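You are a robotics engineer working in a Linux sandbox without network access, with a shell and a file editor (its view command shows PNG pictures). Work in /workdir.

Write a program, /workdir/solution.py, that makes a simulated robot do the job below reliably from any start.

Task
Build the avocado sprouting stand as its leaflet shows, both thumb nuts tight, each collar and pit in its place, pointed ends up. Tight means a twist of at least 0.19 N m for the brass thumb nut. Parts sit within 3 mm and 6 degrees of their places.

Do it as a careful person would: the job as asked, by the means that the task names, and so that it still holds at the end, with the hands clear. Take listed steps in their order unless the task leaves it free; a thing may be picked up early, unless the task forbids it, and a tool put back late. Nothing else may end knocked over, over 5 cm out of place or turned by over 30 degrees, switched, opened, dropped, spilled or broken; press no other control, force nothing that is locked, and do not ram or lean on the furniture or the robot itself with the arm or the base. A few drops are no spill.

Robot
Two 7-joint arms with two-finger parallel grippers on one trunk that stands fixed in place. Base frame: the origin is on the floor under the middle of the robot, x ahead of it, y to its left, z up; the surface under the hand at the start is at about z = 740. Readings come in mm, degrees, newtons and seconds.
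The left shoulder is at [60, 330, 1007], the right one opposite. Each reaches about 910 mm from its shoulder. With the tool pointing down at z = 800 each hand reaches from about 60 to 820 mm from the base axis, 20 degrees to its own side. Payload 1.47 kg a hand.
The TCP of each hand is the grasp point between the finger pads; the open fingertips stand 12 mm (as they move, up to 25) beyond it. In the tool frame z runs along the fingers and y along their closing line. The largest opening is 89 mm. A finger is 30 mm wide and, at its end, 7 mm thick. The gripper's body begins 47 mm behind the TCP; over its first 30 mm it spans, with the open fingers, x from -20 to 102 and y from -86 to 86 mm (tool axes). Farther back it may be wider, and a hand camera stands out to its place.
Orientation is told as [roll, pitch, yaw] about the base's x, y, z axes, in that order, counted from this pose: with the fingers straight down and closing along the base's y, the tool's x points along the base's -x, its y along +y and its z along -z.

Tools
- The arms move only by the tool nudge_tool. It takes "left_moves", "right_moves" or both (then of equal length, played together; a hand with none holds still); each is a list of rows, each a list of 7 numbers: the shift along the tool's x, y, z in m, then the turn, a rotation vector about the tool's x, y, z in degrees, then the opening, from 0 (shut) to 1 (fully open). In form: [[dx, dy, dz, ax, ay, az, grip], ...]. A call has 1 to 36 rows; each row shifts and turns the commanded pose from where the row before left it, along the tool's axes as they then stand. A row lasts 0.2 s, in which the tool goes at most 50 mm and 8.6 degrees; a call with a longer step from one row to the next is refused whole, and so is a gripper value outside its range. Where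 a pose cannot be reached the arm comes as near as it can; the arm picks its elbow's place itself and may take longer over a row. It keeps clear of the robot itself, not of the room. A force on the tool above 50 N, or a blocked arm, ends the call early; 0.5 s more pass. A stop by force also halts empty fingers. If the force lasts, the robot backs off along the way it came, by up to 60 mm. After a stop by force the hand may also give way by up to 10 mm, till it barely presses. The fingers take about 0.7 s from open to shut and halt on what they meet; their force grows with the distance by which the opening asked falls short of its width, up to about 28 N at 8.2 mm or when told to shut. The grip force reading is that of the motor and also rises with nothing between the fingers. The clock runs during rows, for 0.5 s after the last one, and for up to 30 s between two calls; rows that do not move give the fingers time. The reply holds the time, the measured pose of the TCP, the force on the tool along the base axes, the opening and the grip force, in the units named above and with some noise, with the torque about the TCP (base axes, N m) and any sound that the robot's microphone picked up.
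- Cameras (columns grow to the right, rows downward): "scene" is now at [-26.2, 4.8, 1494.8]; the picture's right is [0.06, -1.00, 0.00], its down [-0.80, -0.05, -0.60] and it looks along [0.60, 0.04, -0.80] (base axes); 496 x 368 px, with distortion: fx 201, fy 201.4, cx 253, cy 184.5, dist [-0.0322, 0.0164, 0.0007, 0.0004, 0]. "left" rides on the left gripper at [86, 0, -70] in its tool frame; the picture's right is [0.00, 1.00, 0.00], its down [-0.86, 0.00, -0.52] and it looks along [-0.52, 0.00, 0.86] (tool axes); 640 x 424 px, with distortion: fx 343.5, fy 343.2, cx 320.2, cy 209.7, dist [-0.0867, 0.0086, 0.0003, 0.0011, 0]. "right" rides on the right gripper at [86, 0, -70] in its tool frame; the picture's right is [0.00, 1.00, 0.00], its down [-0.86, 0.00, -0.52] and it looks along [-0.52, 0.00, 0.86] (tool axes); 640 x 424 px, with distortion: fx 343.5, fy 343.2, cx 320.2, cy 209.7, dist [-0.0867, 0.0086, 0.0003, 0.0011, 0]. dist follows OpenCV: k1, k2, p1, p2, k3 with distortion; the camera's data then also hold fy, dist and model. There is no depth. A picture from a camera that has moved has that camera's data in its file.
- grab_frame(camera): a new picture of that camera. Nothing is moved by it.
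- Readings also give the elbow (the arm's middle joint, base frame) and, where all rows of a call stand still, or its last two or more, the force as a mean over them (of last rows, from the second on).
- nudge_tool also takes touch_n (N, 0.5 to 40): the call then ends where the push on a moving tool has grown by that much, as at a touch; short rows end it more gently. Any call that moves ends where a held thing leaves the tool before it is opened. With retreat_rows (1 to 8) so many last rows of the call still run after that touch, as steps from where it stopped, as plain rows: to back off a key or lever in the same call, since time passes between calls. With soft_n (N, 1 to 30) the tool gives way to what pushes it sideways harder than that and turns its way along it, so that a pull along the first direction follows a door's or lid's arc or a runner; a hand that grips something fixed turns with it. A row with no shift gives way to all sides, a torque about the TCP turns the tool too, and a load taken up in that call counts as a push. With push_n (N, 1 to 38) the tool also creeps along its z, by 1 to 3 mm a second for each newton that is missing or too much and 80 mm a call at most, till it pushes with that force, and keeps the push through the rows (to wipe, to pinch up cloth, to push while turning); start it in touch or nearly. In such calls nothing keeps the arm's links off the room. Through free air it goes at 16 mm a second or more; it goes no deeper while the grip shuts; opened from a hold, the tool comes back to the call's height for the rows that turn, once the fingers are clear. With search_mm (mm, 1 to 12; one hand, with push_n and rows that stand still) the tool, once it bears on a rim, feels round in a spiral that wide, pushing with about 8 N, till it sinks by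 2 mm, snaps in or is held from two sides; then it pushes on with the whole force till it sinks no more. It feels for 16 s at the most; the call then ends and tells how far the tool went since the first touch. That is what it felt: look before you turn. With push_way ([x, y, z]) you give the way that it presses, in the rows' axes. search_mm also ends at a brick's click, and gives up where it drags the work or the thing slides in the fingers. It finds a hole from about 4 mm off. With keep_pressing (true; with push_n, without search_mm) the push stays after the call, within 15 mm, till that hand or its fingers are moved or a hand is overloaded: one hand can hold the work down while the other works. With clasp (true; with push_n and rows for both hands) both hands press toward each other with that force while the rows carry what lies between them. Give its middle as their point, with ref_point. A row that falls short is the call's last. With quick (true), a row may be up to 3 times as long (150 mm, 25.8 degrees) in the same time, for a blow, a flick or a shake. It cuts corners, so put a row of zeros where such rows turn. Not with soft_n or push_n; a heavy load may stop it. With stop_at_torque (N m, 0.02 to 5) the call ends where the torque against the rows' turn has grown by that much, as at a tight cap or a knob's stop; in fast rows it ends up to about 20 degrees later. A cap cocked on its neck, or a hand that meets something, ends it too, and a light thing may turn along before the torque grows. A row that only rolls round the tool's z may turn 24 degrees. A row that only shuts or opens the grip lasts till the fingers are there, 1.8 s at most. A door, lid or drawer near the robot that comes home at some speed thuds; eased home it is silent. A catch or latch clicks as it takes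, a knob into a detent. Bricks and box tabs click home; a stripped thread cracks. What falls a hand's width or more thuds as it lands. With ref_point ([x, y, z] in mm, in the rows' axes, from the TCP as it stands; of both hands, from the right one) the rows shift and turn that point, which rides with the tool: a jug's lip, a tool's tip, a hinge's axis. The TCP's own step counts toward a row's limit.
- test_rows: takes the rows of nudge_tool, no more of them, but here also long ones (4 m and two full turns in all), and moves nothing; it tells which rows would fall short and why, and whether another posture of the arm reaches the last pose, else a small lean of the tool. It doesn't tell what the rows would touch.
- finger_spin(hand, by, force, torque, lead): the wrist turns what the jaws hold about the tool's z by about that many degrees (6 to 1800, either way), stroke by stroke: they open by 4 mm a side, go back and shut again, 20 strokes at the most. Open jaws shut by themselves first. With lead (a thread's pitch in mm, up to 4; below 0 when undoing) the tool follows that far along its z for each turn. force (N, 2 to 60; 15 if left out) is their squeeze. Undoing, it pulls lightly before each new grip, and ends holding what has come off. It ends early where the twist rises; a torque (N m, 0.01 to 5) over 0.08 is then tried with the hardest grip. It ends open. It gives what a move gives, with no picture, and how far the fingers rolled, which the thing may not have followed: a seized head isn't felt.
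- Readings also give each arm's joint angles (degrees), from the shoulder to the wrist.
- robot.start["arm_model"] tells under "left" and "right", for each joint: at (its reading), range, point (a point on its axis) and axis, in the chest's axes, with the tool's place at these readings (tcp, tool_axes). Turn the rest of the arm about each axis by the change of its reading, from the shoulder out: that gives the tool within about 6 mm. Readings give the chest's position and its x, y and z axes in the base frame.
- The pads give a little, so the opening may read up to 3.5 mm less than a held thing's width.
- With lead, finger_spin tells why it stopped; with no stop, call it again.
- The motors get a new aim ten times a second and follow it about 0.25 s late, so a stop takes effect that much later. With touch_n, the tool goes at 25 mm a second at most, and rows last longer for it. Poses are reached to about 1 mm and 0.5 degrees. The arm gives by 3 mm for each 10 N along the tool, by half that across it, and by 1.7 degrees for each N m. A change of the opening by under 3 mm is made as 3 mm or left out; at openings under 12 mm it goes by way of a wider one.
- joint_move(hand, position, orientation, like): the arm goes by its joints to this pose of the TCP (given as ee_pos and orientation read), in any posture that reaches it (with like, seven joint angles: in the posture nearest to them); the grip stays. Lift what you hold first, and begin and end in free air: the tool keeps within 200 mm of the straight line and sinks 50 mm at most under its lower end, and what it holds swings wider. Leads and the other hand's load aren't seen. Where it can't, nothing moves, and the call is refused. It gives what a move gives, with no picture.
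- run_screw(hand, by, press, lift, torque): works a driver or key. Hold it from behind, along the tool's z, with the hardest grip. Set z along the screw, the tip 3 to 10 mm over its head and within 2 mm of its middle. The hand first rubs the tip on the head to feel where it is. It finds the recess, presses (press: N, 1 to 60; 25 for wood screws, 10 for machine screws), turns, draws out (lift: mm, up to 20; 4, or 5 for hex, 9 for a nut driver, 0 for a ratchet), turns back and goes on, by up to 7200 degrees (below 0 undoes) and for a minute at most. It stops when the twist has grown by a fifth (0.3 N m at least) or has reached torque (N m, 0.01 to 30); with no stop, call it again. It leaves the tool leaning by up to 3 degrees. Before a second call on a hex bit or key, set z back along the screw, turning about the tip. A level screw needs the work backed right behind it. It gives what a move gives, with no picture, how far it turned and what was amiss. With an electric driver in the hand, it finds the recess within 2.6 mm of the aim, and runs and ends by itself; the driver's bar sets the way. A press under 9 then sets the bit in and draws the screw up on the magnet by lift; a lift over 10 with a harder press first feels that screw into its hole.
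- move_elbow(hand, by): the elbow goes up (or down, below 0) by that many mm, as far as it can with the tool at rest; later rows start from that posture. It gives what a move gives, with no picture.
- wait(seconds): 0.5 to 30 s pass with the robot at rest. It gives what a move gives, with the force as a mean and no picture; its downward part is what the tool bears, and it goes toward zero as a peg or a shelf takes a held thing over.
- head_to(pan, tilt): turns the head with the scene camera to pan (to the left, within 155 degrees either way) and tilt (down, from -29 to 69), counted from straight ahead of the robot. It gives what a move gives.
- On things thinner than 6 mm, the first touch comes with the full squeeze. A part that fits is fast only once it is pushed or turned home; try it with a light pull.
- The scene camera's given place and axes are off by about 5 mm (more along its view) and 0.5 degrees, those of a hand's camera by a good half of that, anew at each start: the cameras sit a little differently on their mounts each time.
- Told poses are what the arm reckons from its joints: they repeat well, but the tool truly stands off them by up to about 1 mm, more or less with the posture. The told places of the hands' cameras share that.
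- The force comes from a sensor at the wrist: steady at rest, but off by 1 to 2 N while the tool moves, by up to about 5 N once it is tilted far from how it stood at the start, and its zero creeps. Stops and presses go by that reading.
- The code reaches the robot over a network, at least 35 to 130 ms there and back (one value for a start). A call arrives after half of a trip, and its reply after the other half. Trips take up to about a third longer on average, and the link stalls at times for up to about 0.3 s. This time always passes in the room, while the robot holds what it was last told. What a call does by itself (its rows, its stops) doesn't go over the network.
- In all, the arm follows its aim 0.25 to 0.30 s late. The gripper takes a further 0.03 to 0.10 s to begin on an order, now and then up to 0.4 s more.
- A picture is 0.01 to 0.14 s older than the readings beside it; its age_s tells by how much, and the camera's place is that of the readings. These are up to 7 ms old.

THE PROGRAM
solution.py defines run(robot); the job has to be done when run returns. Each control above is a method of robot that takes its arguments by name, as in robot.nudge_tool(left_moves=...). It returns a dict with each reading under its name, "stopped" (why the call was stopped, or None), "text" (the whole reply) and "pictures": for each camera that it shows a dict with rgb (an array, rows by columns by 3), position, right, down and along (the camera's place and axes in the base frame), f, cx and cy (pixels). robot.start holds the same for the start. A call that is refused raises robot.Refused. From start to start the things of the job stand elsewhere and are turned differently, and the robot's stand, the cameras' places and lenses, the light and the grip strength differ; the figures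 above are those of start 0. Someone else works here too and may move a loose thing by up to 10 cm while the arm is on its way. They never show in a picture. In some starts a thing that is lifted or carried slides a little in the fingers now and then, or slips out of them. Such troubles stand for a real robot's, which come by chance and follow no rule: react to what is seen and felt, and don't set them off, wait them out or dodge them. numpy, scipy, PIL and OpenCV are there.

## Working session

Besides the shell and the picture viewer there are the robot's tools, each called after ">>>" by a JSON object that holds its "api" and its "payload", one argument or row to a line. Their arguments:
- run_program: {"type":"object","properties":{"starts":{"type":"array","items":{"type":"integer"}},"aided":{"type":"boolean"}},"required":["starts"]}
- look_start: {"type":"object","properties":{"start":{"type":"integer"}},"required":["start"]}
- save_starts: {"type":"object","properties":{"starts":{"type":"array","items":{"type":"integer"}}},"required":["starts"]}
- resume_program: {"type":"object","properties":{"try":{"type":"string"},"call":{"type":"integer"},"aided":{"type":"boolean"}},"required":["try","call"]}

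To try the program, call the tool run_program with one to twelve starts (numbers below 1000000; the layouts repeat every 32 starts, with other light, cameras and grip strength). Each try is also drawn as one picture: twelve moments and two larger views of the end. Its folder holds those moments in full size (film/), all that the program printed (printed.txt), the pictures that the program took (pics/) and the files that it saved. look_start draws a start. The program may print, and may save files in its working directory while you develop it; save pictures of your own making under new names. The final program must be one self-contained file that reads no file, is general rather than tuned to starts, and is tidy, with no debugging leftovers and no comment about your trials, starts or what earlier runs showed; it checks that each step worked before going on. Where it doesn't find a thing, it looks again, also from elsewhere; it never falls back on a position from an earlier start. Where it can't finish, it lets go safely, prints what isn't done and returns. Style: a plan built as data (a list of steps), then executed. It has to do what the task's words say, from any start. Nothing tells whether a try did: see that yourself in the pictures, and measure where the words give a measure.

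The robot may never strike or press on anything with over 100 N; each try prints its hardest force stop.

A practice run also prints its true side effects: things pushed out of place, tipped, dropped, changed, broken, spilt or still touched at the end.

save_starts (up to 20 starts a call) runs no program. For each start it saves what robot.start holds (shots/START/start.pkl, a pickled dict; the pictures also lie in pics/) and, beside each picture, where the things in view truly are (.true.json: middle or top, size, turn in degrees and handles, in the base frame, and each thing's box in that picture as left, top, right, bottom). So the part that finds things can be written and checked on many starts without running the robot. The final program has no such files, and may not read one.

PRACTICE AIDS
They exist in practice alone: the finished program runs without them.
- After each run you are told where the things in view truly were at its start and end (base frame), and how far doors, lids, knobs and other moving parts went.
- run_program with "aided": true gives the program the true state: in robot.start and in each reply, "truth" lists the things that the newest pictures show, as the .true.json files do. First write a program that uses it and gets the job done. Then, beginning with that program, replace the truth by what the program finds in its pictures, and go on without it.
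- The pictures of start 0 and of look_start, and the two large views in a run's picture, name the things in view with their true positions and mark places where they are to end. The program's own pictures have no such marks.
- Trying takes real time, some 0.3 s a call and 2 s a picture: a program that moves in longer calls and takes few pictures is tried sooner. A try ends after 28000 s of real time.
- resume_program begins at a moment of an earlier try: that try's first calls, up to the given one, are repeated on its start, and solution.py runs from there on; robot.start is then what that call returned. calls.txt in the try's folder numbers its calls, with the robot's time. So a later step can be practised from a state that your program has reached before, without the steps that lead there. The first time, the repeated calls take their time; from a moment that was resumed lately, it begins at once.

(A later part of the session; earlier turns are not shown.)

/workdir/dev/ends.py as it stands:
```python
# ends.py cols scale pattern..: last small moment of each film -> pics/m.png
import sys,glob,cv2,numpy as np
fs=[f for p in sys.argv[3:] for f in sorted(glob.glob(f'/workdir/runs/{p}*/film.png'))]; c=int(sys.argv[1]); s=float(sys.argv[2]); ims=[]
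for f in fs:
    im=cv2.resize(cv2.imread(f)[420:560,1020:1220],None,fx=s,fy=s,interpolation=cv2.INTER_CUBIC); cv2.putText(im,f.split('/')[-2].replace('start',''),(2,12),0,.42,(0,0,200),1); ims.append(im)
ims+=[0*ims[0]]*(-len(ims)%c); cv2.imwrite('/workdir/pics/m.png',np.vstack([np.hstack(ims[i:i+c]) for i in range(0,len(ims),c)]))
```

>>> {"api": "run_program", "payload": {
  "starts": [657,636,637,639,640,641,642,643,644,645,646,647]
}}

```text
start 657: the program ran to its end; ended at 1112 s after 453 calls; force stops 0; side effects: none; picture: runs/064_start657/film.png
truly, at the start (base frame, mm): sprouting stand base middle [625.0, -55.0, 751.0], turned -90.0 degrees; stand post middle [513.0, 199.0, 791.0], turned -108.0 degrees; stand post middle [496.0, 146.0, 791.0], turned -108.0 degrees; vase rail middle [409.0, -132.0, 748.0], turned 60.0 degrees; glass vase middle [421.0, 176.0, 790.0], turned 148.0 degrees; white pit collar middle [621.0, -414.0, 749.0], turned -91.0 degrees; bare avocado pit middle [739.0, -352.0, 809.0], turned -93.0 degrees; glass vase middle [729.0, 304.0, 790.0], turned -22.0 degrees; teal pit collar middle [628.0, -288.0, 749.0], turned 62.0 degrees; sprouted avocado pit middle [735.0, -412.0, 807.0], turned -93.0 degrees; glass vase middle [716.0, 60.0, 790.0], turned -10.0 degrees; yellow pit collar middle [466.0, -361.0, 749.0], turned -126.0 degrees; leafy avocado pit middle [720.0, -79.0, 755.0], turned -174.0 degrees; bamboo stake middle [733.0, -447.0, 852.0], turned -93.0 degrees; brass thumb nut middle [603.0, 285.0, 748.0], turned 65.0 degrees; brass thumb nut middle [683.0, 137.0, 748.0], turned 174.0 degrees
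truly, at the end (base frame, mm): sprouting stand base middle [624.0, -55.0, 751.0], turned -90.0 degrees; stand post middle [624.0, 75.0, 793.0], turned 177.0 degrees; stand post middle [623.0, -185.0, 793.0], turned -93.0 degrees; vase rail middle [624.0, -55.0, 824.0], turned -90.0 degrees; glass vase middle [623.0, 23.0, 806.0], turned 118.0 degrees; white pit collar middle [624.0, 23.0, 857.0], turned -1.0 degrees; bare avocado pit middle [624.0, 23.0, 874.0], turned -96.0 degrees; glass vase middle [623.0, -55.0, 806.0], turned -67.0 degrees; teal pit collar middle [624.0, -56.0, 857.0], turned 62.0 degrees; sprouted avocado pit middle [624.0, -56.0, 871.0], turned -3.0 degrees; glass vase middle [624.0, -133.0, 806.0], turned -55.0 degrees; yellow pit collar middle [624.0, -133.0, 857.0], turned -81.0 degrees; leafy avocado pit middle [626.0, -132.0, 893.0], turned 41.0 degrees; bamboo stake middle [645.0, -94.0, 846.0], turned -19.0 degrees; brass thumb nut middle [624.0, 75.0, 837.0], turned 49.0 degrees; brass thumb nut middle [623.0, -185.0, 837.0], turned 20.0 degrees
The stand is built.

start 636: the program ran to its end; ended at 1174 s after 472 calls; force stops 0; side effects: none; picture: runs/064_start636/film.png
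truly, at the start (base frame, mm): sprouting stand base middle [634.0, 32.0, 751.0], turned -89.0 degrees; stand post middle [573.0, 368.0, 791.0], turned -107.0 degrees; stand post middle [556.0, 315.0, 791.0], turned -107.0 degrees; vase rail middle [456.0, -66.0, 758.0], turned -55.0 degrees; glass vase middle [303.0, 257.0, 790.0], turned -23.0 degrees; white pit collar middle [453.0, -283.0, 749.0], turned -38.0 degrees; bare avocado pit middle [744.0, -225.0, 809.0], turned -92.0 degrees; glass vase middle [419.0, 141.0, 790.0], turned 176.0 degrees; teal pit collar middle [632.0, -179.0, 749.0], turned -62.0 degrees; sprouted avocado pit middle [742.0, -285.0, 807.0], turned -92.0 degrees; glass vase middle [657.0, 364.0, 790.0], turned -68.0 degrees; yellow pit collar middle [547.0, -197.0, 749.0], turned -86.0 degrees; leafy avocado pit middle [750.0, -36.0, 755.0], turned 13.0 degrees; bamboo stake middle [741.0, -321.0, 852.0], turned -92.0 degrees; brass thumb nut middle [448.0, 203.0, 748.0], turned -166.0 degrees; brass thumb nut middle [419.0, 301.0, 748.0], turned -69.0 degrees
truly, at the end (base frame, mm): sprouting stand base middle [633.0, 31.0, 751.0], turned -89.0 degrees; stand post middle [636.0, -99.0, 793.0], turned -92.0 degrees; stand post middle [630.0, 161.0, 793.0], turned 179.0 degrees; vase rail middle [633.0, 31.0, 824.0], turned -89.0 degrees; glass vase middle [631.0, 108.0, 806.0], turned -67.0 degrees; white pit collar middle [631.0, 109.0, 857.0], turned -6.0 degrees; bare avocado pit middle [631.0, 109.0, 874.0], turned -118.0 degrees; glass vase middle [633.0, 30.0, 806.0], turned 162.0 degrees; teal pit collar middle [634.0, 31.0, 857.0], turned -60.0 degrees; sprouted avocado pit middle [634.0, 31.0, 871.0], turned -1.0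 degrees; glass vase middle [635.0, -48.0, 806.0], turned -127.0 degrees; yellow pit collar middle [636.0, -47.0, 857.0], turned -55.0 degrees; leafy avocado pit middle [635.0, -45.0, 893.0], turned 82.0 degrees; bamboo stake middle [655.0, -7.0, 846.0], turned -150.0 degrees; brass thumb nut middle [636.0, -99.0, 837.0], turned 134.0 degrees; brass thumb nut middle [630.0, 161.0, 837.0], turned -97.0 degrees
truly, parts that move: brown carton left bottom flap turns from 90 (shut) to 0 (open) degrees: 0 at the start, 0 to 0 on the way, 0 at the end
Trouble with the bare pit: the part does not sit right.
Trouble with the leafy pit: the part does not sit right.
Trouble with the stake: the part is not where it was seen.
The stand is built.

start 637: the program ran to its end; ended at 1118 s after 412 calls; force stops 0; side effects: none; picture: runs/064_start637/film.png
truly, at the start (base frame, mm): sprouting stand base middle [629.0, -12.0, 751.0], turned -90.0 degrees; stand post middle [531.0, 282.0, 791.0], turned -54.0 degrees; stand post middle [563.0, 237.0, 791.0], turned -54.0 degrees; vase rail middle [435.0, -153.0, 748.0], turned 66.0 degrees; glass vase middle [730.0, -83.0, 790.0], turned 7.0 degrees; white pit collar middle [521.0, -391.0, 749.0], turned 110.0 degrees; bare avocado pit middle [723.0, -290.0, 809.0], turned -84.0 degrees; glass vase middle [708.0, 411.0, 790.0], turned 67.0 degrees; teal pit collar middle [388.0, -55.0, 749.0], turned 44.0 degrees; sprouted avocado pit middle [729.0, -350.0, 807.0], turned -84.0 degrees; glass vase middle [644.0, 201.0, 790.0], turned 18.0 degrees; yellow pit collar middle [603.0, -254.0, 749.0], turned 7.0 degrees; leafy avocado pit middle [824.0, -327.0, 755.0], turned -150.0 degrees; bamboo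 stake middle [733.0, -386.0, 852.0], turned -84.0 degrees; brass thumb nut middle [709.0, 154.0, 748.0], turned 17.0 degrees; brass thumb nut middle [715.0, 294.0, 748.0], turned -96.0 degrees
truly, at the end (base frame, mm): sprouting stand base middle [629.0, -11.0, 751.0], turned -90.0 degrees; stand post middle [628.0, -141.0, 793.0], turned -93.0 degrees; stand post middle [630.0, 118.0, 793.0], turned -93.0 degrees; vase rail middle [629.0, -11.0, 824.0], turned -90.0 degrees; glass vase middle [628.0, -90.0, 806.0], turned 52.0 degrees; white pit collar middle [630.0, 66.0, 857.0], turned 153.0 degrees; bare avocado pit middle [630.0, 66.0, 874.0], turned -99.0 degrees; glass vase middle [629.0, -11.0, 806.0], turned 22.0 degrees; teal pit collar middle [629.0, -12.0, 857.0], turned 44.0 degrees; sprouted avocado pit middle [629.0, -12.0, 871.0], turned 5.0 degrees; glass vase middle [630.0, 67.0, 806.0], turned -27.0 degrees; yellow pit collar middle [628.0, -90.0, 857.0], turned 36.0 degrees; leafy avocado pit middle [630.0, -89.0, 893.0], turned 41.0 degrees; bamboo stake middle [650.0, -51.0, 846.0], turned -144.0 degrees; brass thumb nut middle [628.0, -141.0, 837.0], turned -43.0 degrees; brass thumb nut middle [630.0, 118.0, 837.0], turned -126.0 degrees
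The stand is built.

start 639: the program ran to its end; ended at 1177 s after 480 calls; force stops 0; side effects: none; picture: runs/064_start639/film.png
truly, at the start (base frame, mm): sprouting stand base middle [646.0, 190.0, 751.0], turned -90.0 degrees; stand post middle [525.0, 447.0, 791.0], turned -75.0 degrees; stand post middle [539.0, 393.0, 791.0], turned -75.0 degrees; vase rail middle [488.0, 57.0, 761.0], turned 110.0 degrees; glass vase middle [346.0, 472.0, 790.0], turned 60.0 degrees; white pit collar middle [622.0, -161.0, 749.0], turned -43.0 degrees; bare avocado pit middle [741.0, -85.0, 809.0], turned -90.0 degrees; glass vase middle [352.0, 239.0, 790.0], turned 75.0 degrees; teal pit collar middle [649.0, -24.0, 749.0], turned -99.0 degrees; sprouted avocado pit middle [741.0, -145.0, 807.0], turned -90.0 degrees; yellow pit collar middle [742.0, 84.0, 749.0], turned -179.0 degrees; leafy avocado pit middle [829.0, -214.0, 755.0], turned 8.0 degrees; bamboo stake middle [741.0, -181.0, 852.0], turned -90.0 degrees; brass thumb nut middle [428.0, 534.0, 748.0], turned -167.0 degrees; brass thumb nut middle [739.0, 320.0, 748.0], turned -93.0 degrees; rail rest middle [521.0, 147.0, 749.0], turned -94.0 degrees
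truly, at the end (base frame, mm): sprouting stand base middle [646.0, 190.0, 751.0], turned -90.0 degrees; stand post middle [646.0, 60.0, 793.0], turned -93.0 degrees; stand post middle [646.0, 320.0, 793.0], turned -2.0 degrees; vase rail middle [647.0, 190.0, 824.0], turned -90.0 degrees; glass vase middle [646.0, 267.0, 806.0], turned -30.0 degrees; white pit collar middle [646.0, 268.0, 857.0], turned -12.0 degrees; bare avocado pit middle [646.0, 268.0, 874.0], turned -45.0 degrees; glass vase middle [646.0, 113.0, 806.0], turned 98.0 degrees; teal pit collar middle [646.0, 190.0, 857.0], turned 171.0 degrees; sprouted avocado pit middle [646.0, 190.0, 871.0], turned -58.0 degrees; glass vase middle [646.0, 190.0, 806.0], turned 157.0 degrees; yellow pit collar middle [647.0, 112.0, 857.0], turned 122.0 degrees; leafy avocado pit middle [647.0, 113.0, 893.0], turned 113.0 degrees; bamboo stake middle [667.0, 151.0, 846.0], turned -165.0 degrees; brass thumb nut middle [646.0, 320.0, 837.0], turned 148.0 degrees; brass thumb nut middle [646.0, 60.0, 837.0], turned 162.0 degrees
truly, parts that move: brown carton left bottom flap turns from 90 (shut) to 0 (open) degrees: 0 at the start, 0 to 0 on the way, 0 at the end; brown carton left wall turns from 90 (shut) to 0 (open) degrees: 2 at the start, 2 to 2 on the way, 2 at the end; brown carton front bottom flap turns from 90 (shut) to 0 (open) degrees: 0 at the start, 0 to 0 on the way, 0 at the end
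Trouble with the vase at NEW: the part slipped out of the fingers.
Trouble with the vase at IN LEAF: the part has shifted.
Trouble with the sprouted pit: the part does not sit right.
The stand is built.

start 640: the program ran to its end; ended at 1159 s after 477 calls; force stops 0; side effects: none; picture: runs/064_start640/film.png
truly, at the start (base frame, mm): sprouting stand base middle [648.0, 29.0, 751.0], turned -89.0 degrees; stand post middle [418.0, 202.0, 791.0], turned -118.0 degrees; stand post middle [392.0, 152.0, 791.0], turned -118.0 degrees; vase rail middle [439.0, 26.0, 749.0], turned 175.0 degrees; glass vase middle [650.0, 361.0, 790.0], turned 98.0 degrees; white pit collar middle [588.0, -343.0, 749.0], turned -146.0 degrees; bare avocado pit middle [742.0, -251.0, 809.0], turned -87.0 degrees; glass vase middle [744.0, 45.0, 790.0], turned 136.0 degrees; teal pit collar middle [393.0, -107.0, 749.0], turned -110.0 degrees; sprouted avocado pit middle [746.0, -311.0, 807.0], turned -87.0 degrees; glass vase middle [745.0, 182.0, 790.0], turned 75.0 degrees; yellow pit collar middle [547.0, -160.0, 749.0], turned -99.0 degrees; leafy avocado pit middle [536.0, -249.0, 755.0], turned 111.0 degrees; bamboo stake middle [748.0, -347.0, 852.0], turned -87.0 degrees; brass thumb nut middle [619.0, 464.0, 748.0], turned -163.0 degrees; brass thumb nut middle [724.0, 265.0, 748.0], turned -159.0 degrees
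truly, at the end (base frame, mm): sprouting stand base middle [647.0, 29.0, 751.0], turned -89.0 degrees; stand post middle [644.0, 159.0, 793.0], turned 179.0 degrees; stand post middle [649.0, -101.0, 793.0], turned 178.0 degrees; vase rail middle [646.0, 29.0, 824.0], turned -89.0 degrees; glass vase middle [645.0, 107.0, 806.0], turned 39.0 degrees; white pit collar middle [645.0, 107.0, 857.0], turned -115.0 degrees; bare avocado pit middle [645.0, 107.0, 874.0], turned -101.0 degrees; glass vase middle [648.0, -48.0, 806.0], turned 108.0 degrees; teal pit collar middle [647.0, 29.0, 857.0], turned -94.0 degrees; sprouted avocado pit middle [647.0, 29.0, 871.0], turned 5.0 degrees; glass vase middle [647.0, 30.0, 806.0], turned 46.0 degrees; yellow pit collar middle [648.0, -48.0, 857.0], turned -53.0 degrees; leafy avocado pit middle [648.0, -46.0, 893.0], turned 82.0 degrees; bamboo stake middle [669.0, -9.0, 846.0], turned -24.0 degrees; brass thumb nut middle [644.0, 159.0, 837.0], turned 156.0 degrees; brass thumb nut middle [649.0, -101.0, 837.0], turned 142.0 degrees
truly, parts that move: brown carton left bottom flap turns from 90 (shut) to 0 (open) degrees: 0 at the start, 0 to 0 on the way, 0 at the end; brown carton left wall turns from 90 (shut) to 0 (open) degrees: 2 at the start, 2 to 2 on the way, 2 at the end; brown carton front bottom flap turns from 90 (shut) to 0 (open) degrees: 0 at the start, 0 to 0 on the way, 0 at the end
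Trouble with the thumb nut at the IN LEAF end: the fingers did not close on the part.
Trouble with the leafy pit: the part has shifted.
Trouble with the leafy pit: the part has shifted.
The stand is built.

start 641: the program ran to its end; ended at 1252 s after 522 calls; force stops 0; side effects: none; picture: runs/064_start641/film.png
truly, at the start (base frame, mm): sprouting stand base middle [634.0, 4.0, 751.0], turned -91.0 degrees; stand post middle [581.0, 282.0, 791.0], turned -109.0 degrees; stand post middle [562.0, 229.0, 791.0], turned -109.0 degrees; vase rail middle [398.0, 127.0, 748.0], turned -75.0 degrees; glass vase middle [430.0, 389.0, 790.0], turned -139.0 degrees; white pit collar middle [635.0, -285.0, 749.0], turned 156.0 degrees; bare avocado pit middle [746.0, -203.0, 809.0], turned -89.0 degrees; glass vase middle [756.0, 279.0, 790.0], turned -4.0 degrees; teal pit collar middle [470.0, -282.0, 749.0], turned 123.0 degrees; sprouted avocado pit middle [747.0, -263.0, 807.0], turned -89.0 degrees; glass vase middle [664.0, 272.0, 790.0], turned -86.0 degrees; yellow pit collar middle [533.0, -183.0, 749.0], turned -114.0 degrees; leafy avocado pit middle [764.0, 116.0, 755.0], turned 2.0 degrees; bamboo stake middle [748.0, -299.0, 852.0], turned -89.0 degrees; brass thumb nut middle [583.0, 398.0, 748.0], turned 37.0 degrees; brass thumb nut middle [675.0, 335.0, 748.0], turned -171.0 degrees
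truly, at the end (base frame, mm): sprouting stand base middle [633.0, 4.0, 751.0], turned -92.0 degrees; stand post middle [630.0, -126.0, 793.0], turned -95.0 degrees; stand post middle [637.0, 134.0, 793.0], turned 176.0 degrees; vase rail middle [634.0, 4.0, 824.0], turned -92.0 degrees; glass vase middle [635.0, 81.0, 806.0], turned 144.0 degrees; white pit collar middle [636.0, 82.0, 857.0], turned 154.0 degrees; bare avocado pit middle [636.0, 82.0, 874.0], turned -90.0 degrees; glass vase middle [631.0, -73.0, 806.0], turned -66.0 degrees; teal pit collar middle [634.0, 4.0, 857.0], turned 167.0 degrees; sprouted avocado pit middle [633.0, 4.0, 871.0], turned -1.0 degrees; glass vase middle [633.0, 4.0, 806.0], turned -118.0 degrees; yellow pit collar middle [632.0, -73.0, 857.0], turned -70.0 degrees; leafy avocado pit middle [630.0, -72.0, 893.0], turned 96.0 degrees; bamboo stake middle [654.0, -36.0, 846.0], turned -30.0 degrees; brass thumb nut middle [637.0, 134.0, 837.0], turned 6.0 degrees; brass thumb nut middle [630.0, -126.0, 837.0], turned 23.0 degrees
truly, parts that move: brown carton left bottom flap turns from 90 (shut) to 0 (open) degrees: 0 at the start, 0 to 0 on the way, 0 at the end; brown carton left wall turns from 90 (shut) to 0 (open) degrees: 2 at the start, 2 to 2 on the way, 2 at the end; brown carton front bottom flap turns from 90 (shut) to 0 (open) degrees: 0 at the start, 0 to 0 on the way, 0 at the end
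Trouble with the leafy pit: the part has shifted.
Trouble with the leafy pit: the part does not sit right.
Trouble with the leafy pit: the part does not sit right.
The stand is built.

start 642: the program ran to its end; ended at 1215 s after 507 calls; force stops 0; side effects: none; picture: runs/064_start642/film.png
truly, at the start (base frame, mm): sprouting stand base middle [649.0, -10.0, 751.0], turned -89.0 degrees; stand post middle [522.0, 237.0, 791.0], turned -99.0 degrees; stand post middle [513.0, 182.0, 791.0], turned -99.0 degrees; vase rail middle [442.0, -61.0, 755.0], turned -58.0 degrees; glass vase middle [599.0, 292.0, 790.0], turned -170.0 degrees; white pit collar middle [484.0, -372.0, 749.0], turned -95.0 degrees; bare avocado pit middle [725.0, -290.0, 809.0], turned -97.0 degrees; glass vase middle [402.0, 127.0, 790.0], turned 54.0 degrees; teal pit collar middle [565.0, -316.0, 749.0], turned 146.0 degrees; sprouted avocado pit middle [718.0, -350.0, 807.0], turned -97.0 degrees; glass vase middle [785.0, 279.0, 790.0], turned -165.0 degrees; yellow pit collar middle [745.0, -149.0, 749.0], turned 92.0 degrees; leafy avocado pit middle [499.0, -266.0, 758.0], turned 141.0 degrees; bamboo stake middle [714.0, -385.0, 852.0], turned -97.0 degrees; brass thumb nut middle [339.0, 282.0, 748.0], turned 26.0 degrees; brass thumb nut middle [591.0, 221.0, 748.0], turned -116.0 degrees
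truly, at the end (base frame, mm): sprouting stand base middle [648.0, -9.0, 751.0], turned -90.0 degrees; stand post middle [649.0, -139.0, 793.0], turned 178.0 degrees; stand post middle [647.0, 121.0, 793.0], turned -2.0 degrees; vase rail middle [648.0, -9.0, 824.0], turned -90.0 degrees; glass vase middle [648.0, -10.0, 806.0], turned 145.0 degrees; white pit collar middle [647.0, 70.0, 857.0], turned -29.0 degrees; bare avocado pit middle [647.0, 70.0, 874.0], turned -97.0 degrees; glass vase middle [648.0, 70.0, 806.0], turned 24.0 degrees; teal pit collar middle [648.0, -9.0, 857.0], turned -170.0 degrees; sprouted avocado pit middle [648.0, -9.0, 871.0], turned -6.0 degrees; glass vase middle [649.0, -87.0, 806.0], turned 132.0 degrees; yellow pit collar middle [649.0, -86.0, 857.0], turned -161.0 degrees; leafy avocado pit middle [649.0, -85.0, 893.0], turned 167.0 degrees; bamboo stake middle [670.0, -48.0, 846.0], turned -165.0 degrees; brass thumb nut middle [647.0, 121.0, 837.0], turned 11.0 degrees; brass thumb nut middle [649.0, -139.0, 837.0], turned -117.0 degrees
Trouble with the white collar: the part slipped out of the fingers.
Trouble with the bare pit: the part does not sit right.
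Trouble with the leafy pit: the part has shifted.
Trouble with the leafy pit: the part has shifted.
Trouble with the leafy pit: the part does not sit right.
The stand is built.

start 643: the program ran to its end; ended at 1087 s after 425 calls; force stops 0; side effects: none; picture: runs/064_start643/film.png
truly, at the start (base frame, mm): sprouting stand base middle [646.0, 90.0, 751.0], turned -90.0 degrees; stand post middle [543.0, 379.0, 791.0], turned -90.0 degrees; stand post middle [544.0, 323.0, 791.0], turned -90.0 degrees; vase rail middle [479.0, 47.0, 759.0], turned 103.0 degrees; glass vase middle [676.0, 319.0, 790.0], turned 26.0 degrees; white pit collar middle [610.0, -276.0, 749.0], turned 22.0 degrees; bare avocado pit middle [714.0, -165.0, 809.0], turned -82.0 degrees; glass vase middle [751.0, 291.0, 790.0], turned -86.0 degrees; teal pit collar middle [629.0, -187.0, 749.0], turned 179.0 degrees; sprouted avocado pit middle [723.0, -224.0, 807.0], turned -82.0 degrees; glass vase middle [752.0, 417.0, 790.0], turned -106.0 degrees; yellow pit collar middle [490.0, -159.0, 749.0], turned -57.0 degrees; leafy avocado pit middle [728.0, 155.0, 764.0], turned 69.0 degrees; bamboo stake middle [728.0, -259.0, 852.0], turned -82.0 degrees; brass thumb nut middle [373.0, 402.0, 748.0], turned 57.0 degrees; brass thumb nut middle [351.0, 293.0, 748.0], turned 144.0 degrees
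truly, at the end (base frame, mm): sprouting stand base middle [645.0, 90.0, 751.0], turned -90.0 degrees; stand post middle [646.0, 220.0, 793.0], turned 177.0 degrees; stand post middle [645.0, -40.0, 793.0], turned -93.0 degrees; vase rail middle [646.0, 90.0, 824.0], turned -90.0 degrees; glass vase middle [647.0, 169.0, 806.0], turned -35.0 degrees; white pit collar middle [646.0, 169.0, 857.0], turned 66.0 degrees; bare avocado pit middle [646.0, 169.0, 874.0], turned 23.0 degrees; glass vase middle [645.0, 91.0, 806.0], turned -131.0 degrees; teal pit collar middle [646.0, 90.0, 857.0], turned -151.0 degrees; sprouted avocado pit middle [646.0, 90.0, 871.0], turned -7.0 degrees; glass vase middle [645.0, 13.0, 806.0], turned -162.0 degrees; yellow pit collar middle [645.0, 12.0, 857.0], turned -56.0 degrees; leafy avocado pit middle [647.0, 14.0, 893.0], turned 45.0 degrees; bamboo stake middle [666.0, 51.0, 846.0], turned -141.0 degrees; brass thumb nut middle [646.0, 220.0, 837.0], turned 14.0 degrees; brass thumb nut middle [645.0, -40.0, 837.0], turned 101.0 degrees
truly, parts that move: brown carton left bottom flap turns from 90 (shut) to 0 (open) degrees: 0 at the start, 0 to 0 on the way, 0 at the end
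The stand is built.

start 644: the program ran to its end; ended at 1143 s after 435 calls; force stops 0; side effects: none; picture: runs/064_start644/film.png
truly, at the start (base frame, mm): sprouting stand base middle [637.0, 16.0, 751.0], turned -87.0 degrees; stand post middle [459.0, 235.0, 791.0], turned -90.0 degrees; stand post middle [459.0, 179.0, 791.0], turned -90.0 degrees; vase rail middle [461.0, -226.0, 744.0], turned -68.0 degrees; glass vase middle [439.0, 89.0, 790.0], turned -37.0 degrees; white pit collar middle [631.0, -354.0, 749.0], turned -170.0 degrees; bare avocado pit middle [752.0, -255.0, 809.0], turned -82.0 degrees; glass vase middle [621.0, 214.0, 790.0], turned -24.0 degrees; teal pit collar middle [642.0, -202.0, 749.0], turned -55.0 degrees; sprouted avocado pit middle [760.0, -315.0, 807.0], turned -82.0 degrees; glass vase middle [641.0, 369.0, 790.0], turned 147.0 degrees; yellow pit collar middle [541.0, -235.0, 749.0], turned -90.0 degrees; leafy avocado pit middle [789.0, -207.0, 755.0], turned -159.0 degrees; bamboo stake middle [765.0, -350.0, 852.0], turned -82.0 degrees; brass thumb nut middle [713.0, 293.0, 748.0], turned 55.0 degrees; brass thumb nut middle [602.0, 302.0, 748.0], turned -5.0 degrees
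truly, at the end (base frame, mm): sprouting stand base middle [636.0, 17.0, 751.0], turned -88.0 degrees; stand post middle [641.0, -113.0, 793.0], turned -180.0 degrees; stand post middle [631.0, 147.0, 793.0], turned -90.0 degrees; vase rail middle [636.0, 17.0, 824.0], turned -87.0 degrees; glass vase middle [633.0, 95.0, 806.0], turned -65.0 degrees; white pit collar middle [633.0, 96.0, 857.0], turned -108.0 degrees; bare avocado pit middle [633.0, 96.0, 874.0], turned -95.0 degrees; glass vase middle [640.0, -60.0, 806.0], turned -37.0 degrees; teal pit collar middle [637.0, 17.0, 857.0], turned -23.0 degrees; sprouted avocado pit middle [637.0, 17.0, 871.0], turned -5.0 degrees; glass vase middle [636.0, 18.0, 806.0], turned 104.0 degrees; yellow pit collar middle [640.0, -60.0, 857.0], turned -54.0 degrees; leafy avocado pit middle [641.0, -59.0, 893.0], turned 45.0 degrees; bamboo stake middle [658.0, -21.0, 846.0], turned -19.0 degrees; brass thumb nut middle [631.0, 147.0, 837.0], turned 11.0 degrees; brass thumb nut middle [641.0, -113.0, 837.0], turned 34.0 degrees
The stand is built.

start 645: the program ran to its end; ended at 1118 s after 446 calls; force stops 0; side effects: none; picture: runs/064_start645/film.png
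truly, at the start (base frame, mm): sprouting stand base middle [634.0, 2.0, 751.0], turned -88.0 degrees; stand post middle [542.0, 249.0, 791.0], turned -97.0 degrees; stand post middle [535.0, 193.0, 791.0], turned -97.0 degrees; vase rail middle [458.0, -188.0, 744.0], turned -72.0 degrees; glass vase middle [437.0, 69.0, 790.0], turned 56.0 degrees; white pit collar middle [825.0, -295.0, 749.0], turned 7.0 degrees; bare avocado pit middle [678.0, -283.0, 809.0], turned -94.0 degrees; glass vase middle [727.0, 152.0, 790.0], turned 99.0 degrees; teal pit collar middle [739.0, -47.0, 749.0], turned -148.0 degrees; sprouted avocado pit middle [675.0, -343.0, 807.0], turned -94.0 degrees; glass vase middle [620.0, 212.0, 790.0], turned -35.0 degrees; yellow pit collar middle [563.0, -318.0, 749.0], turned -170.0 degrees; leafy avocado pit middle [568.0, -183.0, 758.0], turned 82.0 degrees; bamboo stake middle [672.0, -379.0, 852.0], turned -94.0 degrees; brass thumb nut middle [396.0, 199.0, 748.0], turned 111.0 degrees; brass thumb nut middle [577.0, 343.0, 748.0], turned -135.0 degrees
truly, at the end (base frame, mm): sprouting stand base middle [633.0, 2.0, 751.0], turned -88.0 degrees; stand post middle [638.0, -128.0, 793.0], turned -91.0 degrees; stand post middle [629.0, 132.0, 793.0], turned -91.0 degrees; vase rail middle [633.0, 2.0, 824.0], turned -88.0 degrees; glass vase middle [630.0, 79.0, 806.0], turned 28.0 degrees; white pit collar middle [630.0, 80.0, 857.0], turned 40.0 degrees; bare avocado pit middle [630.0, 80.0, 874.0], turned -92.0 degrees; glass vase middle [637.0, -76.0, 806.0], turned 57.0 degrees; teal pit collar middle [632.0, 3.0, 857.0], turned -116.0 degrees; sprouted avocado pit middle [632.0, 3.0, 871.0], turned 29.0 degrees; glass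 vase middle [633.0, 2.0, 806.0], turned -62.0 degrees; yellow pit collar middle [636.0, -76.0, 857.0], turned -168.0 degrees; leafy avocado pit middle [637.0, -77.0, 893.0], turned -96.0 degrees; bamboo stake middle [655.0, -37.0, 846.0], turned -163.0 degrees; brass thumb nut middle [629.0, 132.0, 837.0], turned 99.0 degrees; brass thumb nut middle [638.0, -128.0, 837.0], turned 139.0 degrees
Trouble with the sprouted pit: the part does not sit right.
The stand is built.

start 646: the program ran to its end; ended at 1125 s after 463 calls; force stops 0; side effects: none; picture: runs/064_start646/film.png
truly, at the start (base frame, mm): sprouting stand base middle [642.0, -5.0, 751.0], turned -91.0 degrees; stand post middle [495.0, 268.0, 791.0], turned -110.0 degrees; stand post middle [476.0, 215.0, 791.0], turned -110.0 degrees; vase rail middle [398.0, 145.0, 744.0], turned -92.0 degrees; glass vase middle [624.0, 212.0, 790.0], turned 31.0 degrees; white pit collar middle [518.0, -229.0, 749.0], turned 59.0 degrees; bare avocado pit middle [740.0, -288.0, 809.0], turned -85.0 degrees; glass vase middle [691.0, 385.0, 790.0], turned -43.0 degrees; teal pit collar middle [644.0, -243.0, 749.0], turned -33.0 degrees; sprouted avocado pit middle [744.0, -347.0, 807.0], turned -85.0 degrees; glass vase middle [735.0, 105.0, 790.0], turned 158.0 degrees; yellow pit collar middle [501.0, -363.0, 749.0], turned 158.0 degrees; leafy avocado pit middle [724.0, -91.0, 757.0], turned -165.0 degrees; bamboo stake middle [747.0, -383.0, 852.0], turned -85.0 degrees; brass thumb nut middle [781.0, 253.0, 748.0], turned 91.0 degrees; brass thumb nut middle [509.0, 395.0, 748.0], turned -96.0 degrees
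truly, at the end (base frame, mm): sprouting stand base middle [642.0, -5.0, 751.0], turned -91.0 degrees; stand post middle [645.0, 125.0, 793.0], turned 176.0 degrees; stand post middle [640.0, -135.0, 793.0], turned 176.0 degrees; vase rail middle [643.0, -5.0, 824.0], turned -91.0 degrees; glass vase middle [643.0, 72.0, 806.0], turned -15.0 degrees; white pit collar middle [644.0, 73.0, 857.0], turned 75.0 degrees; bare avocado pit middle [644.0, 73.0, 874.0], turned -101.0 degrees; glass vase middle [642.0, -4.0, 806.0], turned -88.0 degrees; teal pit collar middle [643.0, -4.0, 857.0], turned -19.0 degrees; sprouted avocado pit middle [643.0, -4.0, 871.0], turned 32.0 degrees; glass vase middle [641.0, -83.0, 806.0], turned 115.0 degrees; yellow pit collar middle [642.0, -83.0, 857.0], turned -158.0 degrees; leafy avocado pit middle [641.0, -81.0, 893.0], turned 113.0 degrees; bamboo stake middle [662.0, -44.0, 846.0], turned -146.0 degrees; brass thumb nut middle [640.0, -135.0, 837.0], turned 0.0 degrees; brass thumb nut middle [645.0, 125.0, 837.0], turned -141.0 degrees
truly, parts that move: brown carton left bottom flap turns from 90 (shut) to 0 (open) degrees: 0 at the start, 0 to 0 on the way, 0 at the end
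Trouble with the sprouted pit: the part does not sit right.
The stand is built.

start 647: the program ran to its end; ended at 1158 s after 462 calls; force stops 0; side effects: none; picture: runs/064_start647/film.png
truly, at the start (base frame, mm): sprouting stand base middle [630.0, -124.0, 751.0], turned -90.0 degrees; stand post middle [483.0, 153.0, 791.0], turned -61.0 degrees; stand post middle [511.0, 104.0, 791.0], turned -61.0 degrees; vase rail middle [439.0, -265.0, 759.0], turned -76.0 degrees; glass vase middle [721.0, -132.0, 790.0], turned -54.0 degrees; white pit collar middle [526.0, -456.0, 749.0], turned 1.0 degrees; bare avocado pit middle [715.0, -392.0, 809.0], turned -100.0 degrees; glass vase middle [632.0, 194.0, 790.0], turned -179.0 degrees; teal pit collar middle [411.0, -205.0, 749.0], turned 172.0 degrees; sprouted avocado pit middle [706.0, -451.0, 807.0], turned -100.0 degrees; glass vase middle [680.0, 72.0, 790.0], turned -4.0 degrees; yellow pit collar middle [565.0, -335.0, 749.0], turned 145.0 degrees; leafy avocado pit middle [788.0, -446.0, 755.0], turned 10.0 degrees; bamboo stake middle [700.0, -486.0, 852.0], turned -100.0 degrees; brass thumb nut middle [589.0, 307.0, 748.0], turned -73.0 degrees; brass thumb nut middle [483.0, 262.0, 748.0], turned -96.0 degrees
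truly, at the end (base frame, mm): sprouting stand base middle [629.0, -124.0, 751.0], turned -89.0 degrees; stand post middle [630.0, -254.0, 793.0], turned -92.0 degrees; stand post middle [627.0, 6.0, 793.0], turned -2.0 degrees; vase rail middle [629.0, -124.0, 824.0], turned -89.0 degrees; glass vase middle [628.0, -124.0, 806.0], turned -39.0 degrees; white pit collar middle [629.0, -45.0, 857.0], turned 62.0 degrees; bare avocado pit middle [629.0, -46.0, 874.0], turned -129.0 degrees; glass vase middle [628.0, -45.0, 806.0], turned 137.0 degrees; teal pit collar middle [629.0, -125.0, 857.0], turned -157.0 degrees; sprouted avocado pit middle [629.0, -125.0, 871.0], turned -8.0 degrees; glass vase middle [630.0, -202.0, 806.0], turned 26.0 degrees; yellow pit collar middle [630.0, -202.0, 857.0], turned -169.0 degrees; leafy avocado pit middle [632.0, -201.0, 893.0], turned 42.0 degrees; bamboo stake middle [651.0, -163.0, 846.0], turned -83.0 degrees; brass thumb nut middle [630.0, -254.0, 837.0], turned -174.0 degrees; brass thumb nut middle [627.0, 6.0, 837.0], turned -125.0 degrees
The stand is built.
```

```bash
cd /workdir && cat dev/offsets.py; head -3 dev/ends_057.txt; cat > dev/ends.txt <<'E'
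657 624 -55 -90 | 624 75 623 -185 | 624 -55 | 623 23 623 -55 624 -133 | 624 23 624 -56 624 -133 | 624 23 624 -56 626 -132 41 | 645 -94
636 633 31 -89 | 636 -99 630 161 | 633 31 | 631 108 633 30 635 -48 | 631 109 634 31 636 -47 | 631 109 634 31 635 -45 82 | 655 -7
637 629 -11 -90 | 628 -141 630 118 | 629 -11 | 628 -90 629 -11 630 67 | 630 66 629 -12 628 -90 | 630 66 629 -12 630 -89 41 | 650 -51
639 646 190 -90 | 646 60 646 320 | 647 190 | 646 267 646 113 646 190 | 646 268 646 190 647 112 | 646 268 646 190 647 113 113 | 667 151
640 647 29 -89 | 644 159 649 -101 | 646 29 | 645 107 648 -48 647 30 | 645 107 647 29 648 -48 | 645 107 647 29 648 -46 82 | 669 -9
641 633 4 -92 | 630 -126 637 134 | 634 4 | 635 81 631 -73 633 4 | 636 82 634 4 632 -73 | 636 82 633 4 630 -72 96 | 654 -36
642 648 -9 -90 | 649 -139 647 121 | 648 -9 | 648 -10 648 70 649 -87 | 647 70 648 -9 649 -86 | 647 70 648 -9 649 -85 167 | 670 -48
643 645 90 -90 | 646 220 645 -40 | 646 90 | 647 169 645 91 645 13 | 646 169 646 90 645 12 | 646 169 646 90 647 14 45 | 666 51
644 636 17 -88 | 641 -113 631 147 | 636 17 | 633 95 640 -60 636 18 | 633 96 637 17 640 -60 | 633 96 637 17 641 -59 45 | 658 -21
645 633 2 -88 | 638 -128 629 132 | 633 2 | 630 79 637 -76 633 2 | 630 80 632 3 636 -76 | 630 80 632 3 637 -77 -96 | 655 -37
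646 642 -5 -91 | 645 125 640 -135 | 643 -5 | 643 72 642 -4 641 -83 | 644 73 643 -4 642 -83 | 644 73 643 -4 641 -81 113 | 662 -44
647 629 -124 -89 | 630 -254 627 6 | 629 -124 | 628 -124 628 -45 630 -202 | 629 -45 629 -125 630 -202 | 629 -46 629 -125 632 -201 42 | 651 -163
E
python dev/offsets.py; python dev/ends.py 4 1.8 064
```

```text
import numpy as np
for l in open('/workdir/dev/ends.txt'):
    g=[np.array(x.split(),float) for x in l.split('|')]; s=int(g[0][0]); b=g[0][1:3]
    P=g[1].reshape(2,2); k=np.sign(g[0][3]); P=P[np.argsort(k*P[:,1])]; X=(P[1]-P[0]); X/=np.linalg.norm(X); Y=np.array([-X[1],X[0]])
    d=lambda p,x,y=0: np.linalg.norm(p-b-x*X-y*Y)
    V=g[3].reshape(3,2); V=V[np.argsort(k*V[:,1])]; C=g[4].reshape(3,2); T=g[5][:6].reshape(3,2); a=np.radians(g[5][6])
    print(s,'post %.1f rail %.1f vase %.1f collar %.1f pits %.1f %.1f leafy middle %.1f (axis %.1f) stake %.1f'%(max(d(P[0],-130),d(P[1],130)),d(g[2],0),
      max(d(v,x) for v,x in zip(V,(-78,0,78))),max(d(v,x) for v,x in zip(C,(-78,0,78))),d(T[0],-78),d(T[1],0),d(T[2],78),d(T[2]-1.8*np.array([np.cos(a),np.sin(a)]),78),d(g[6],39,21)))
618 645 41 -89 | 646 -89 644 171 | 645 41 | 646 -36 644 119 645 42 | 644 120 644 41 646 -36 | 643 120 644 41 645 -36 133 | 666 3
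650 646 40 -90 | 646 -90 645 170 | 646 41 | 646 -38 646 118 646 40 | 646 119 646 41 646 -38 | 645 119 646 41 644 -38 -170 | 667 1
682 646 40 -90 | 646 -90 646 170 | 646 40 | 647 -38 647 119 647 41 | 647 118 647 41 647 -38 | 647 118 647 41 649 -36 75 | 667 1
657 post 0.5 rail 0.0 vase 1.3 collar 1.0 pits 0.3 1.0 leafy middle 2.5 (axis 1.0) stake 0.2
636 post 0.0 rail 0.0 vase 1.0 collar 1.2 pits 0.2 1.0 leafy middle 2.0 (axis 0.2) stake 0.5
637 post 1.0 rail 0.0 vase 1.1 collar 1.1 pits 1.1 1.0 leafy middle 1.6 (axis 1.2) stake 0.9
639 post 0.0 rail 1.0 vase 1.0 collar 1.0 pits 0.0 0.0 leafy middle 1.4 (axis 1.8) stake 0.0
640 post 0.5 rail 1.0 vase 1.1 collar 1.1 pits 0.5 0.0 leafy middle 3.0 (axis 1.4) stake 0.6
641 post 0.5 rail 1.0 vase 1.0 collar 1.5 pits 0.9 0.0 leafy middle 2.2 (axis 0.7) stake 1.1
642 post 0.0 rail 0.0 vase 1.2 collar 1.1 pits 1.1 0.0 leafy middle 2.0 (axis 2.7) stake 0.7
643 post 0.5 rail 1.0 vase 2.0 collar 1.2 pits 1.2 1.0 leafy middle 3.0 (axis 1.3) stake 0.2
644 post 0.1 rail 0.0 vase 1.4 collar 1.4 pits 1.1 1.0 leafy middle 2.8 (axis 1.0) stake 0.5
645 post 0.5 rail 0.0 vase 1.3 collar 1.4 pits 0.3 1.4 leafy middle 1.7 (axis 1.7) stake 0.8
646 post 0.5 rail 1.0 vase 1.1 collar 1.5 pits 0.5 1.4 leafy middle 2.0 (axis 1.2) stake 0.5
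647 post 0.5 rail 0.0 vase 1.0 collar 1.3 pits 0.9 1.0 leafy middle 2.3 (axis 0.8) stake 0.6
```

View /workdir/pics/m.png

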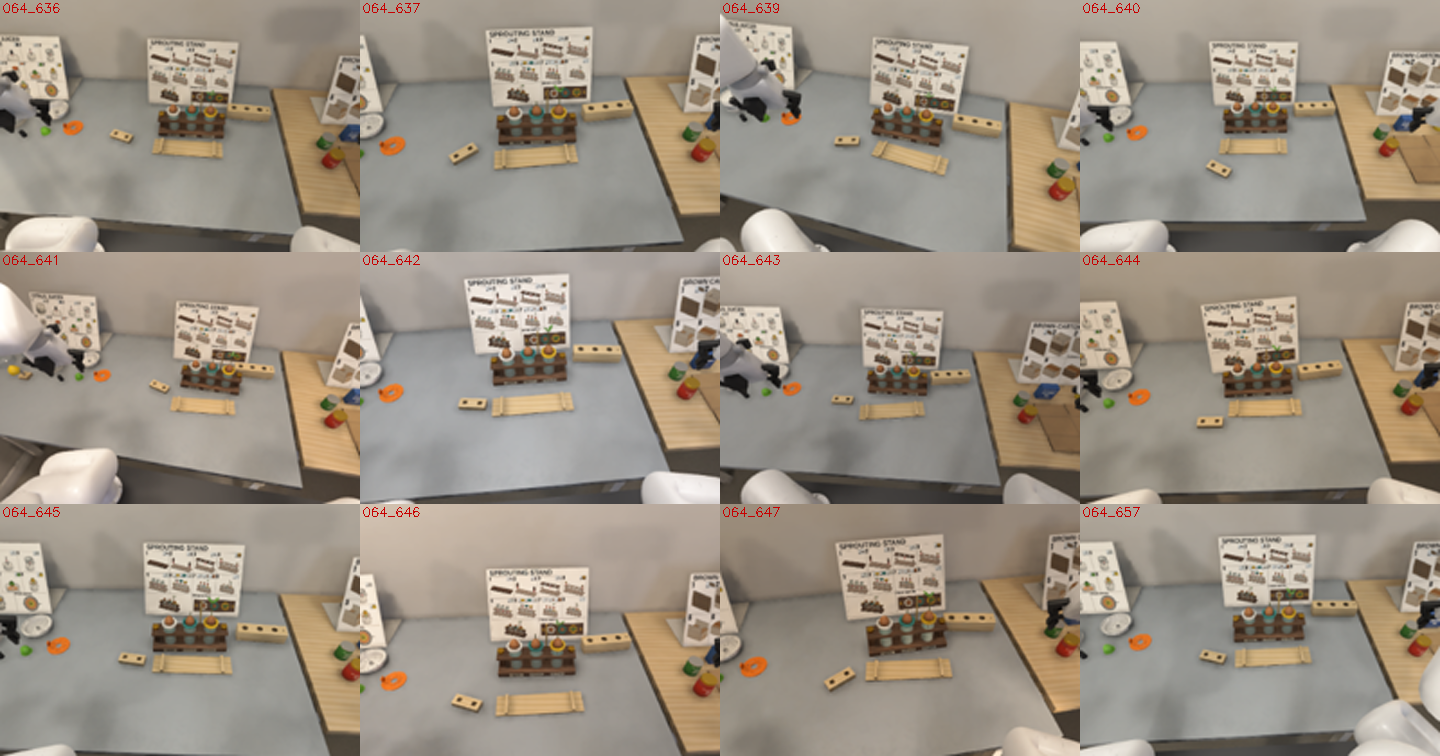

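```bash
cd /workdir && ls runs/064_start641 runs/064_start641/film; ls runs/064_start641/pics | tail -12; ls dev; tail -15 runs/064_start641/calls.txt | cut -c1-200; grep -h finger_spin runs/064_start641/calls.txt | cut -c1-400
```

```text
runs/064_start641:
calls.txt
film
film.png
pics
printed.txt
solution.py

runs/064_start641/film:
00_0s.png
01_24s.png
02_69s.png
03_105s.png
04_137s.png
05_174s.png
06_298s.png
07_436s.png
08_630s.png
09_779s.png
10_1082s.png
11_1252s.png
558_left.json
558_left.png
560_left.json
560_left.png
563_right.json
563_right.png
565_right.json
565_right.png
567_right.json
567_right.png
569_right.json
569_right.png
basic.py
build.sh
cal.pkl
cam.py
collect.py
crop.py
ed.py
ends.py
ends.txt
ends_046.txt
ends_055.txt
ends_057.txt
env.py
graze1.txt
graze2.txt
held.py
holds.py
layouts.pkl
leafy_fit.py
lean1.py
leans.py
lg.sh
mix1.txt
mk_scenes.py
mont.py
moves.py
offsets.py
pairs.py
probe.py
r313.py
resume.py
show.py
side.py
stakes.py
sum.py
t_base.py
t_cal.py
t_cal2.py
t_cal3.py
t_cal4.py
t_cast.py
t_cmp.py
t_colour.py
t_corner.py
t_dist.py
t_egg.py
t_examine.py
t_find.py
t_fing.py
t_fing2.py
t_fit.py
t_flip.py
t_fuzz.py
t_geo.py
t_graze.py
t_h2.py
t_held.py
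t_hold.py
t_hole.py
t_hook.py
t_lay.py
t_leaf.py
t_lying.py
t_map.py
t_meas.py
t_miss.py
t_mix.py
t_mixmap.py
t_now.py
t_nut.py
t_pin.py
t_pine.py
t_plan.py
t_rack.py
t_rail.py
t_rake.py
t_side.py
t_sight.py
t_sit.py
t_stake.py
t_stem.py
t_step.py
t_stock.py
t_survey.py
t_table.py
t_tilt.py
t_tip.py
t_tip2.py
t_tip3.py
t_tmp.py
t_tone.py
t_v.py
t_views.py
t_why.py
tail.py
tilts.sh
truth.py
vases.py
x_drop.py
x_end.py
x_insert.py
x_leafy.py
x_pits.py
x_rake.py
x_stake.py
x_views.py
508 1220.4 s grab_frame
509 1224.8 s nudge_tool
510 1224.9 s grab_frame
511 1227.0 s nudge_tool
512 1227.1 s grab_frame
513 1233.7 s nudge_tool
514 1238.8 s nudge_tool
515 1238.9 s grab_frame
516 1240.8 s nudge_tool
517 1240.9 s grab_frame
518 1245.3 s nudge_tool
519 1245.3 s grab_frame
520 1247.5 s nudge_tool
521 1247.5 s grab_frame
522 1251.9 s nudge_tool
133 297.9 s finger_spin
134 358.8 s finger_spin
135 390.4 s finger_spin
167 501.9 s finger_spin
168 562.9 s finger_spin
169 595.9 s finger_spin
```

```bash
cd /workdir && python - <<'P'
import glob, json, numpy as np
from PIL import Image, ImageDraw
ends={int(l.split()[0]):[np.array(x.split(),float) for x in l.split('|')] for l in open('dev/ends.txt')}
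tiles=[]
for d in sorted(glob.glob('runs/064_start*')):
    f=sorted(glob.glob(d+'/pics/*.png'))[-1]
    im=Image.open(f).convert('RGB').crop((80,20,560,380)).resize((400,300)); ImageDraw.Draw(im).text((3,3),d[-3:],fill='red'); tiles.append(im)
M=Image.new('RGB',(1600,900))
for i,t in enumerate(tiles): M.paste(t,(400*(i%4),300*(i//4)))
M.save('pics/m2.png')
P
sed -n 1,40p dev/leans.py; grep -n "def tighten" -A28 src/80_building.py
```

```text
import sys,glob,json,pickle; sys.path.insert(0,'/workdir')
from solution import *
from multiprocessing import Pool
cv2.setNumThreads(1)
def seats(s):
    class R: start=pickle.load(open(f'/workdir/shots/{s}/start.pkl','rb'))
    L=Link(R); return [inverse(Hand(L,n,k).told)@Picture(R.start['pictures'][n],np.zeros(9)).told for n,k in (('left',1),('right',-1))]
def load(f,mounts,S):
    d=json.load(open(f[:-3]+'json')); d['rgb']=cv2.imread(f)[:,:,::-1].copy(); i=int(f.endswith('right.png'))
    p=Picture(d,mounts[i],None,FULL_OPENING); p.told_tool=p.told@inverse(S[i]); p.file=f; return p
def calibrated(s):
    r=glob.glob(f'/workdir/runs/0[45]?_start{s}')[-1]; fs=sorted(glob.glob(r+'/pics/*.png'))[3:]; mounts=[np.zeros(9),np.zeros(9)]; S=seats(s)
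    ps=[load(f,mounts,S) for f in fs[:16]]; b=Scene().chart(ps[:8]).find_base()[0]
    b,ag=calibrate(ps[8:]+ps[2:4]+ps[6:8],mounts,flat(*b[:2,3],TABLE,heading(b[:,0])))
    return fs,mounts,S,ag
def setup(l):
    g=[np.array(x.split(),float) for x in l.split('|')]; s=int(g[0][0]); C=g[4].reshape(3,2)
    fs,mounts,S,ag=calibrated(s); ps=[load(f,mounts,S) for f in fs[-6:]]
    sc=Scene(list(PARTS.values())); sc.base=sc.add(BASE,flat(*g[0][1:3],TABLE,g[0][3]))
    for pl in PARTS.values(): sc.add(pl.kind,sc.base.pose@pl.goal).goal=pl.goal
    for k,c in zip(COLLARS.values(),C): sc.built(k)[0].pose=flat(*c,TABLE+COLLAR_Z)
    pairs=sorted([ps[:2],ps[2:4],ps[4:]],key=lambda q:sum((inverse(sc.base.pose)@p.told_tool)[0,3] for p in q))
    return s,ag,sc,C,pairs
def one(l):
    s,ag,sc,C,pairs=setup(l); out=[]
    for k,c,mine in zip(PITS.values(),C,pairs):
        pose,m=sc.views(mine,sc.built(k)[0]).study(k,flat(*c,TABLE+PIT_Z),(1,1,1,8,8,8))
        out.append('| lean %4.1f fit %.1f '%(tilt(pose),m))
    return s,ag,out
if __name__=='__main__':
  with Pool(4) as P:
    for s,ag,o in P.imap(one,open('/workdir/dev/ends.txt').readlines()): print(s,'cal %.2f'%ag,*o,flush=True)
219:    def tighten(self, hand):
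220-        """Run the held nut down its stud till the twist rises, and let go of it."""
221-        wrist, nut, tight = hand.joints[6], hand.part, False
222-        nut.pose, hand.part, hand.way_out, hand.asked = hand.pose @ hand.hold, None, UP, 50
223-        for force, torque in NUT_SPINS:
224-            stopped = self.link.call("finger_spin", hand=hand.name, by=1800, force=force, torque=torque, lead=1.0)["stopped"]
225-            if stopped and "slip" not in stopped:
226-                tight = "torque asked for" in stopped
227-                break
228-        hand.aim = hand.pose
229-        hand.set_opening(50)
230-        self.withdraw(hand)
231-        back = (hand.joints[6] - wrist) * hand.side
232-        hand.play([hand.aim @ flat(0, 0, 0, back * share) for share in (0.25, 0.5, 0.75, 1)])
233-        if not tight:
234-            nut.doubtful = self.scene.base.doubtful = True
235-            raise Trouble("the nut does not get tight")
236-
237-    def bring_in(self, move, place):
238-        """Bring the held part into its place. Where the part or the fingers would hide the stand, that is looked at from in front."""
239-        hand = move.hand
240-        aside = {RAIL: 75.0, VASE: 75.0, STAKE: 110.0 * (move.place.tool[2, 2] > -0.8)}.get(place.kind, 0.0)
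241-
242-        def seat():
243-            return self.scene.base.pose @ place.goal @ flat(0, 0, place.thread, move.place.turn)
244-
245-        for _ in range(3):
246-            self.pull_out(hand)
247-            picture = self.hover(hand, seat(), aside)
```

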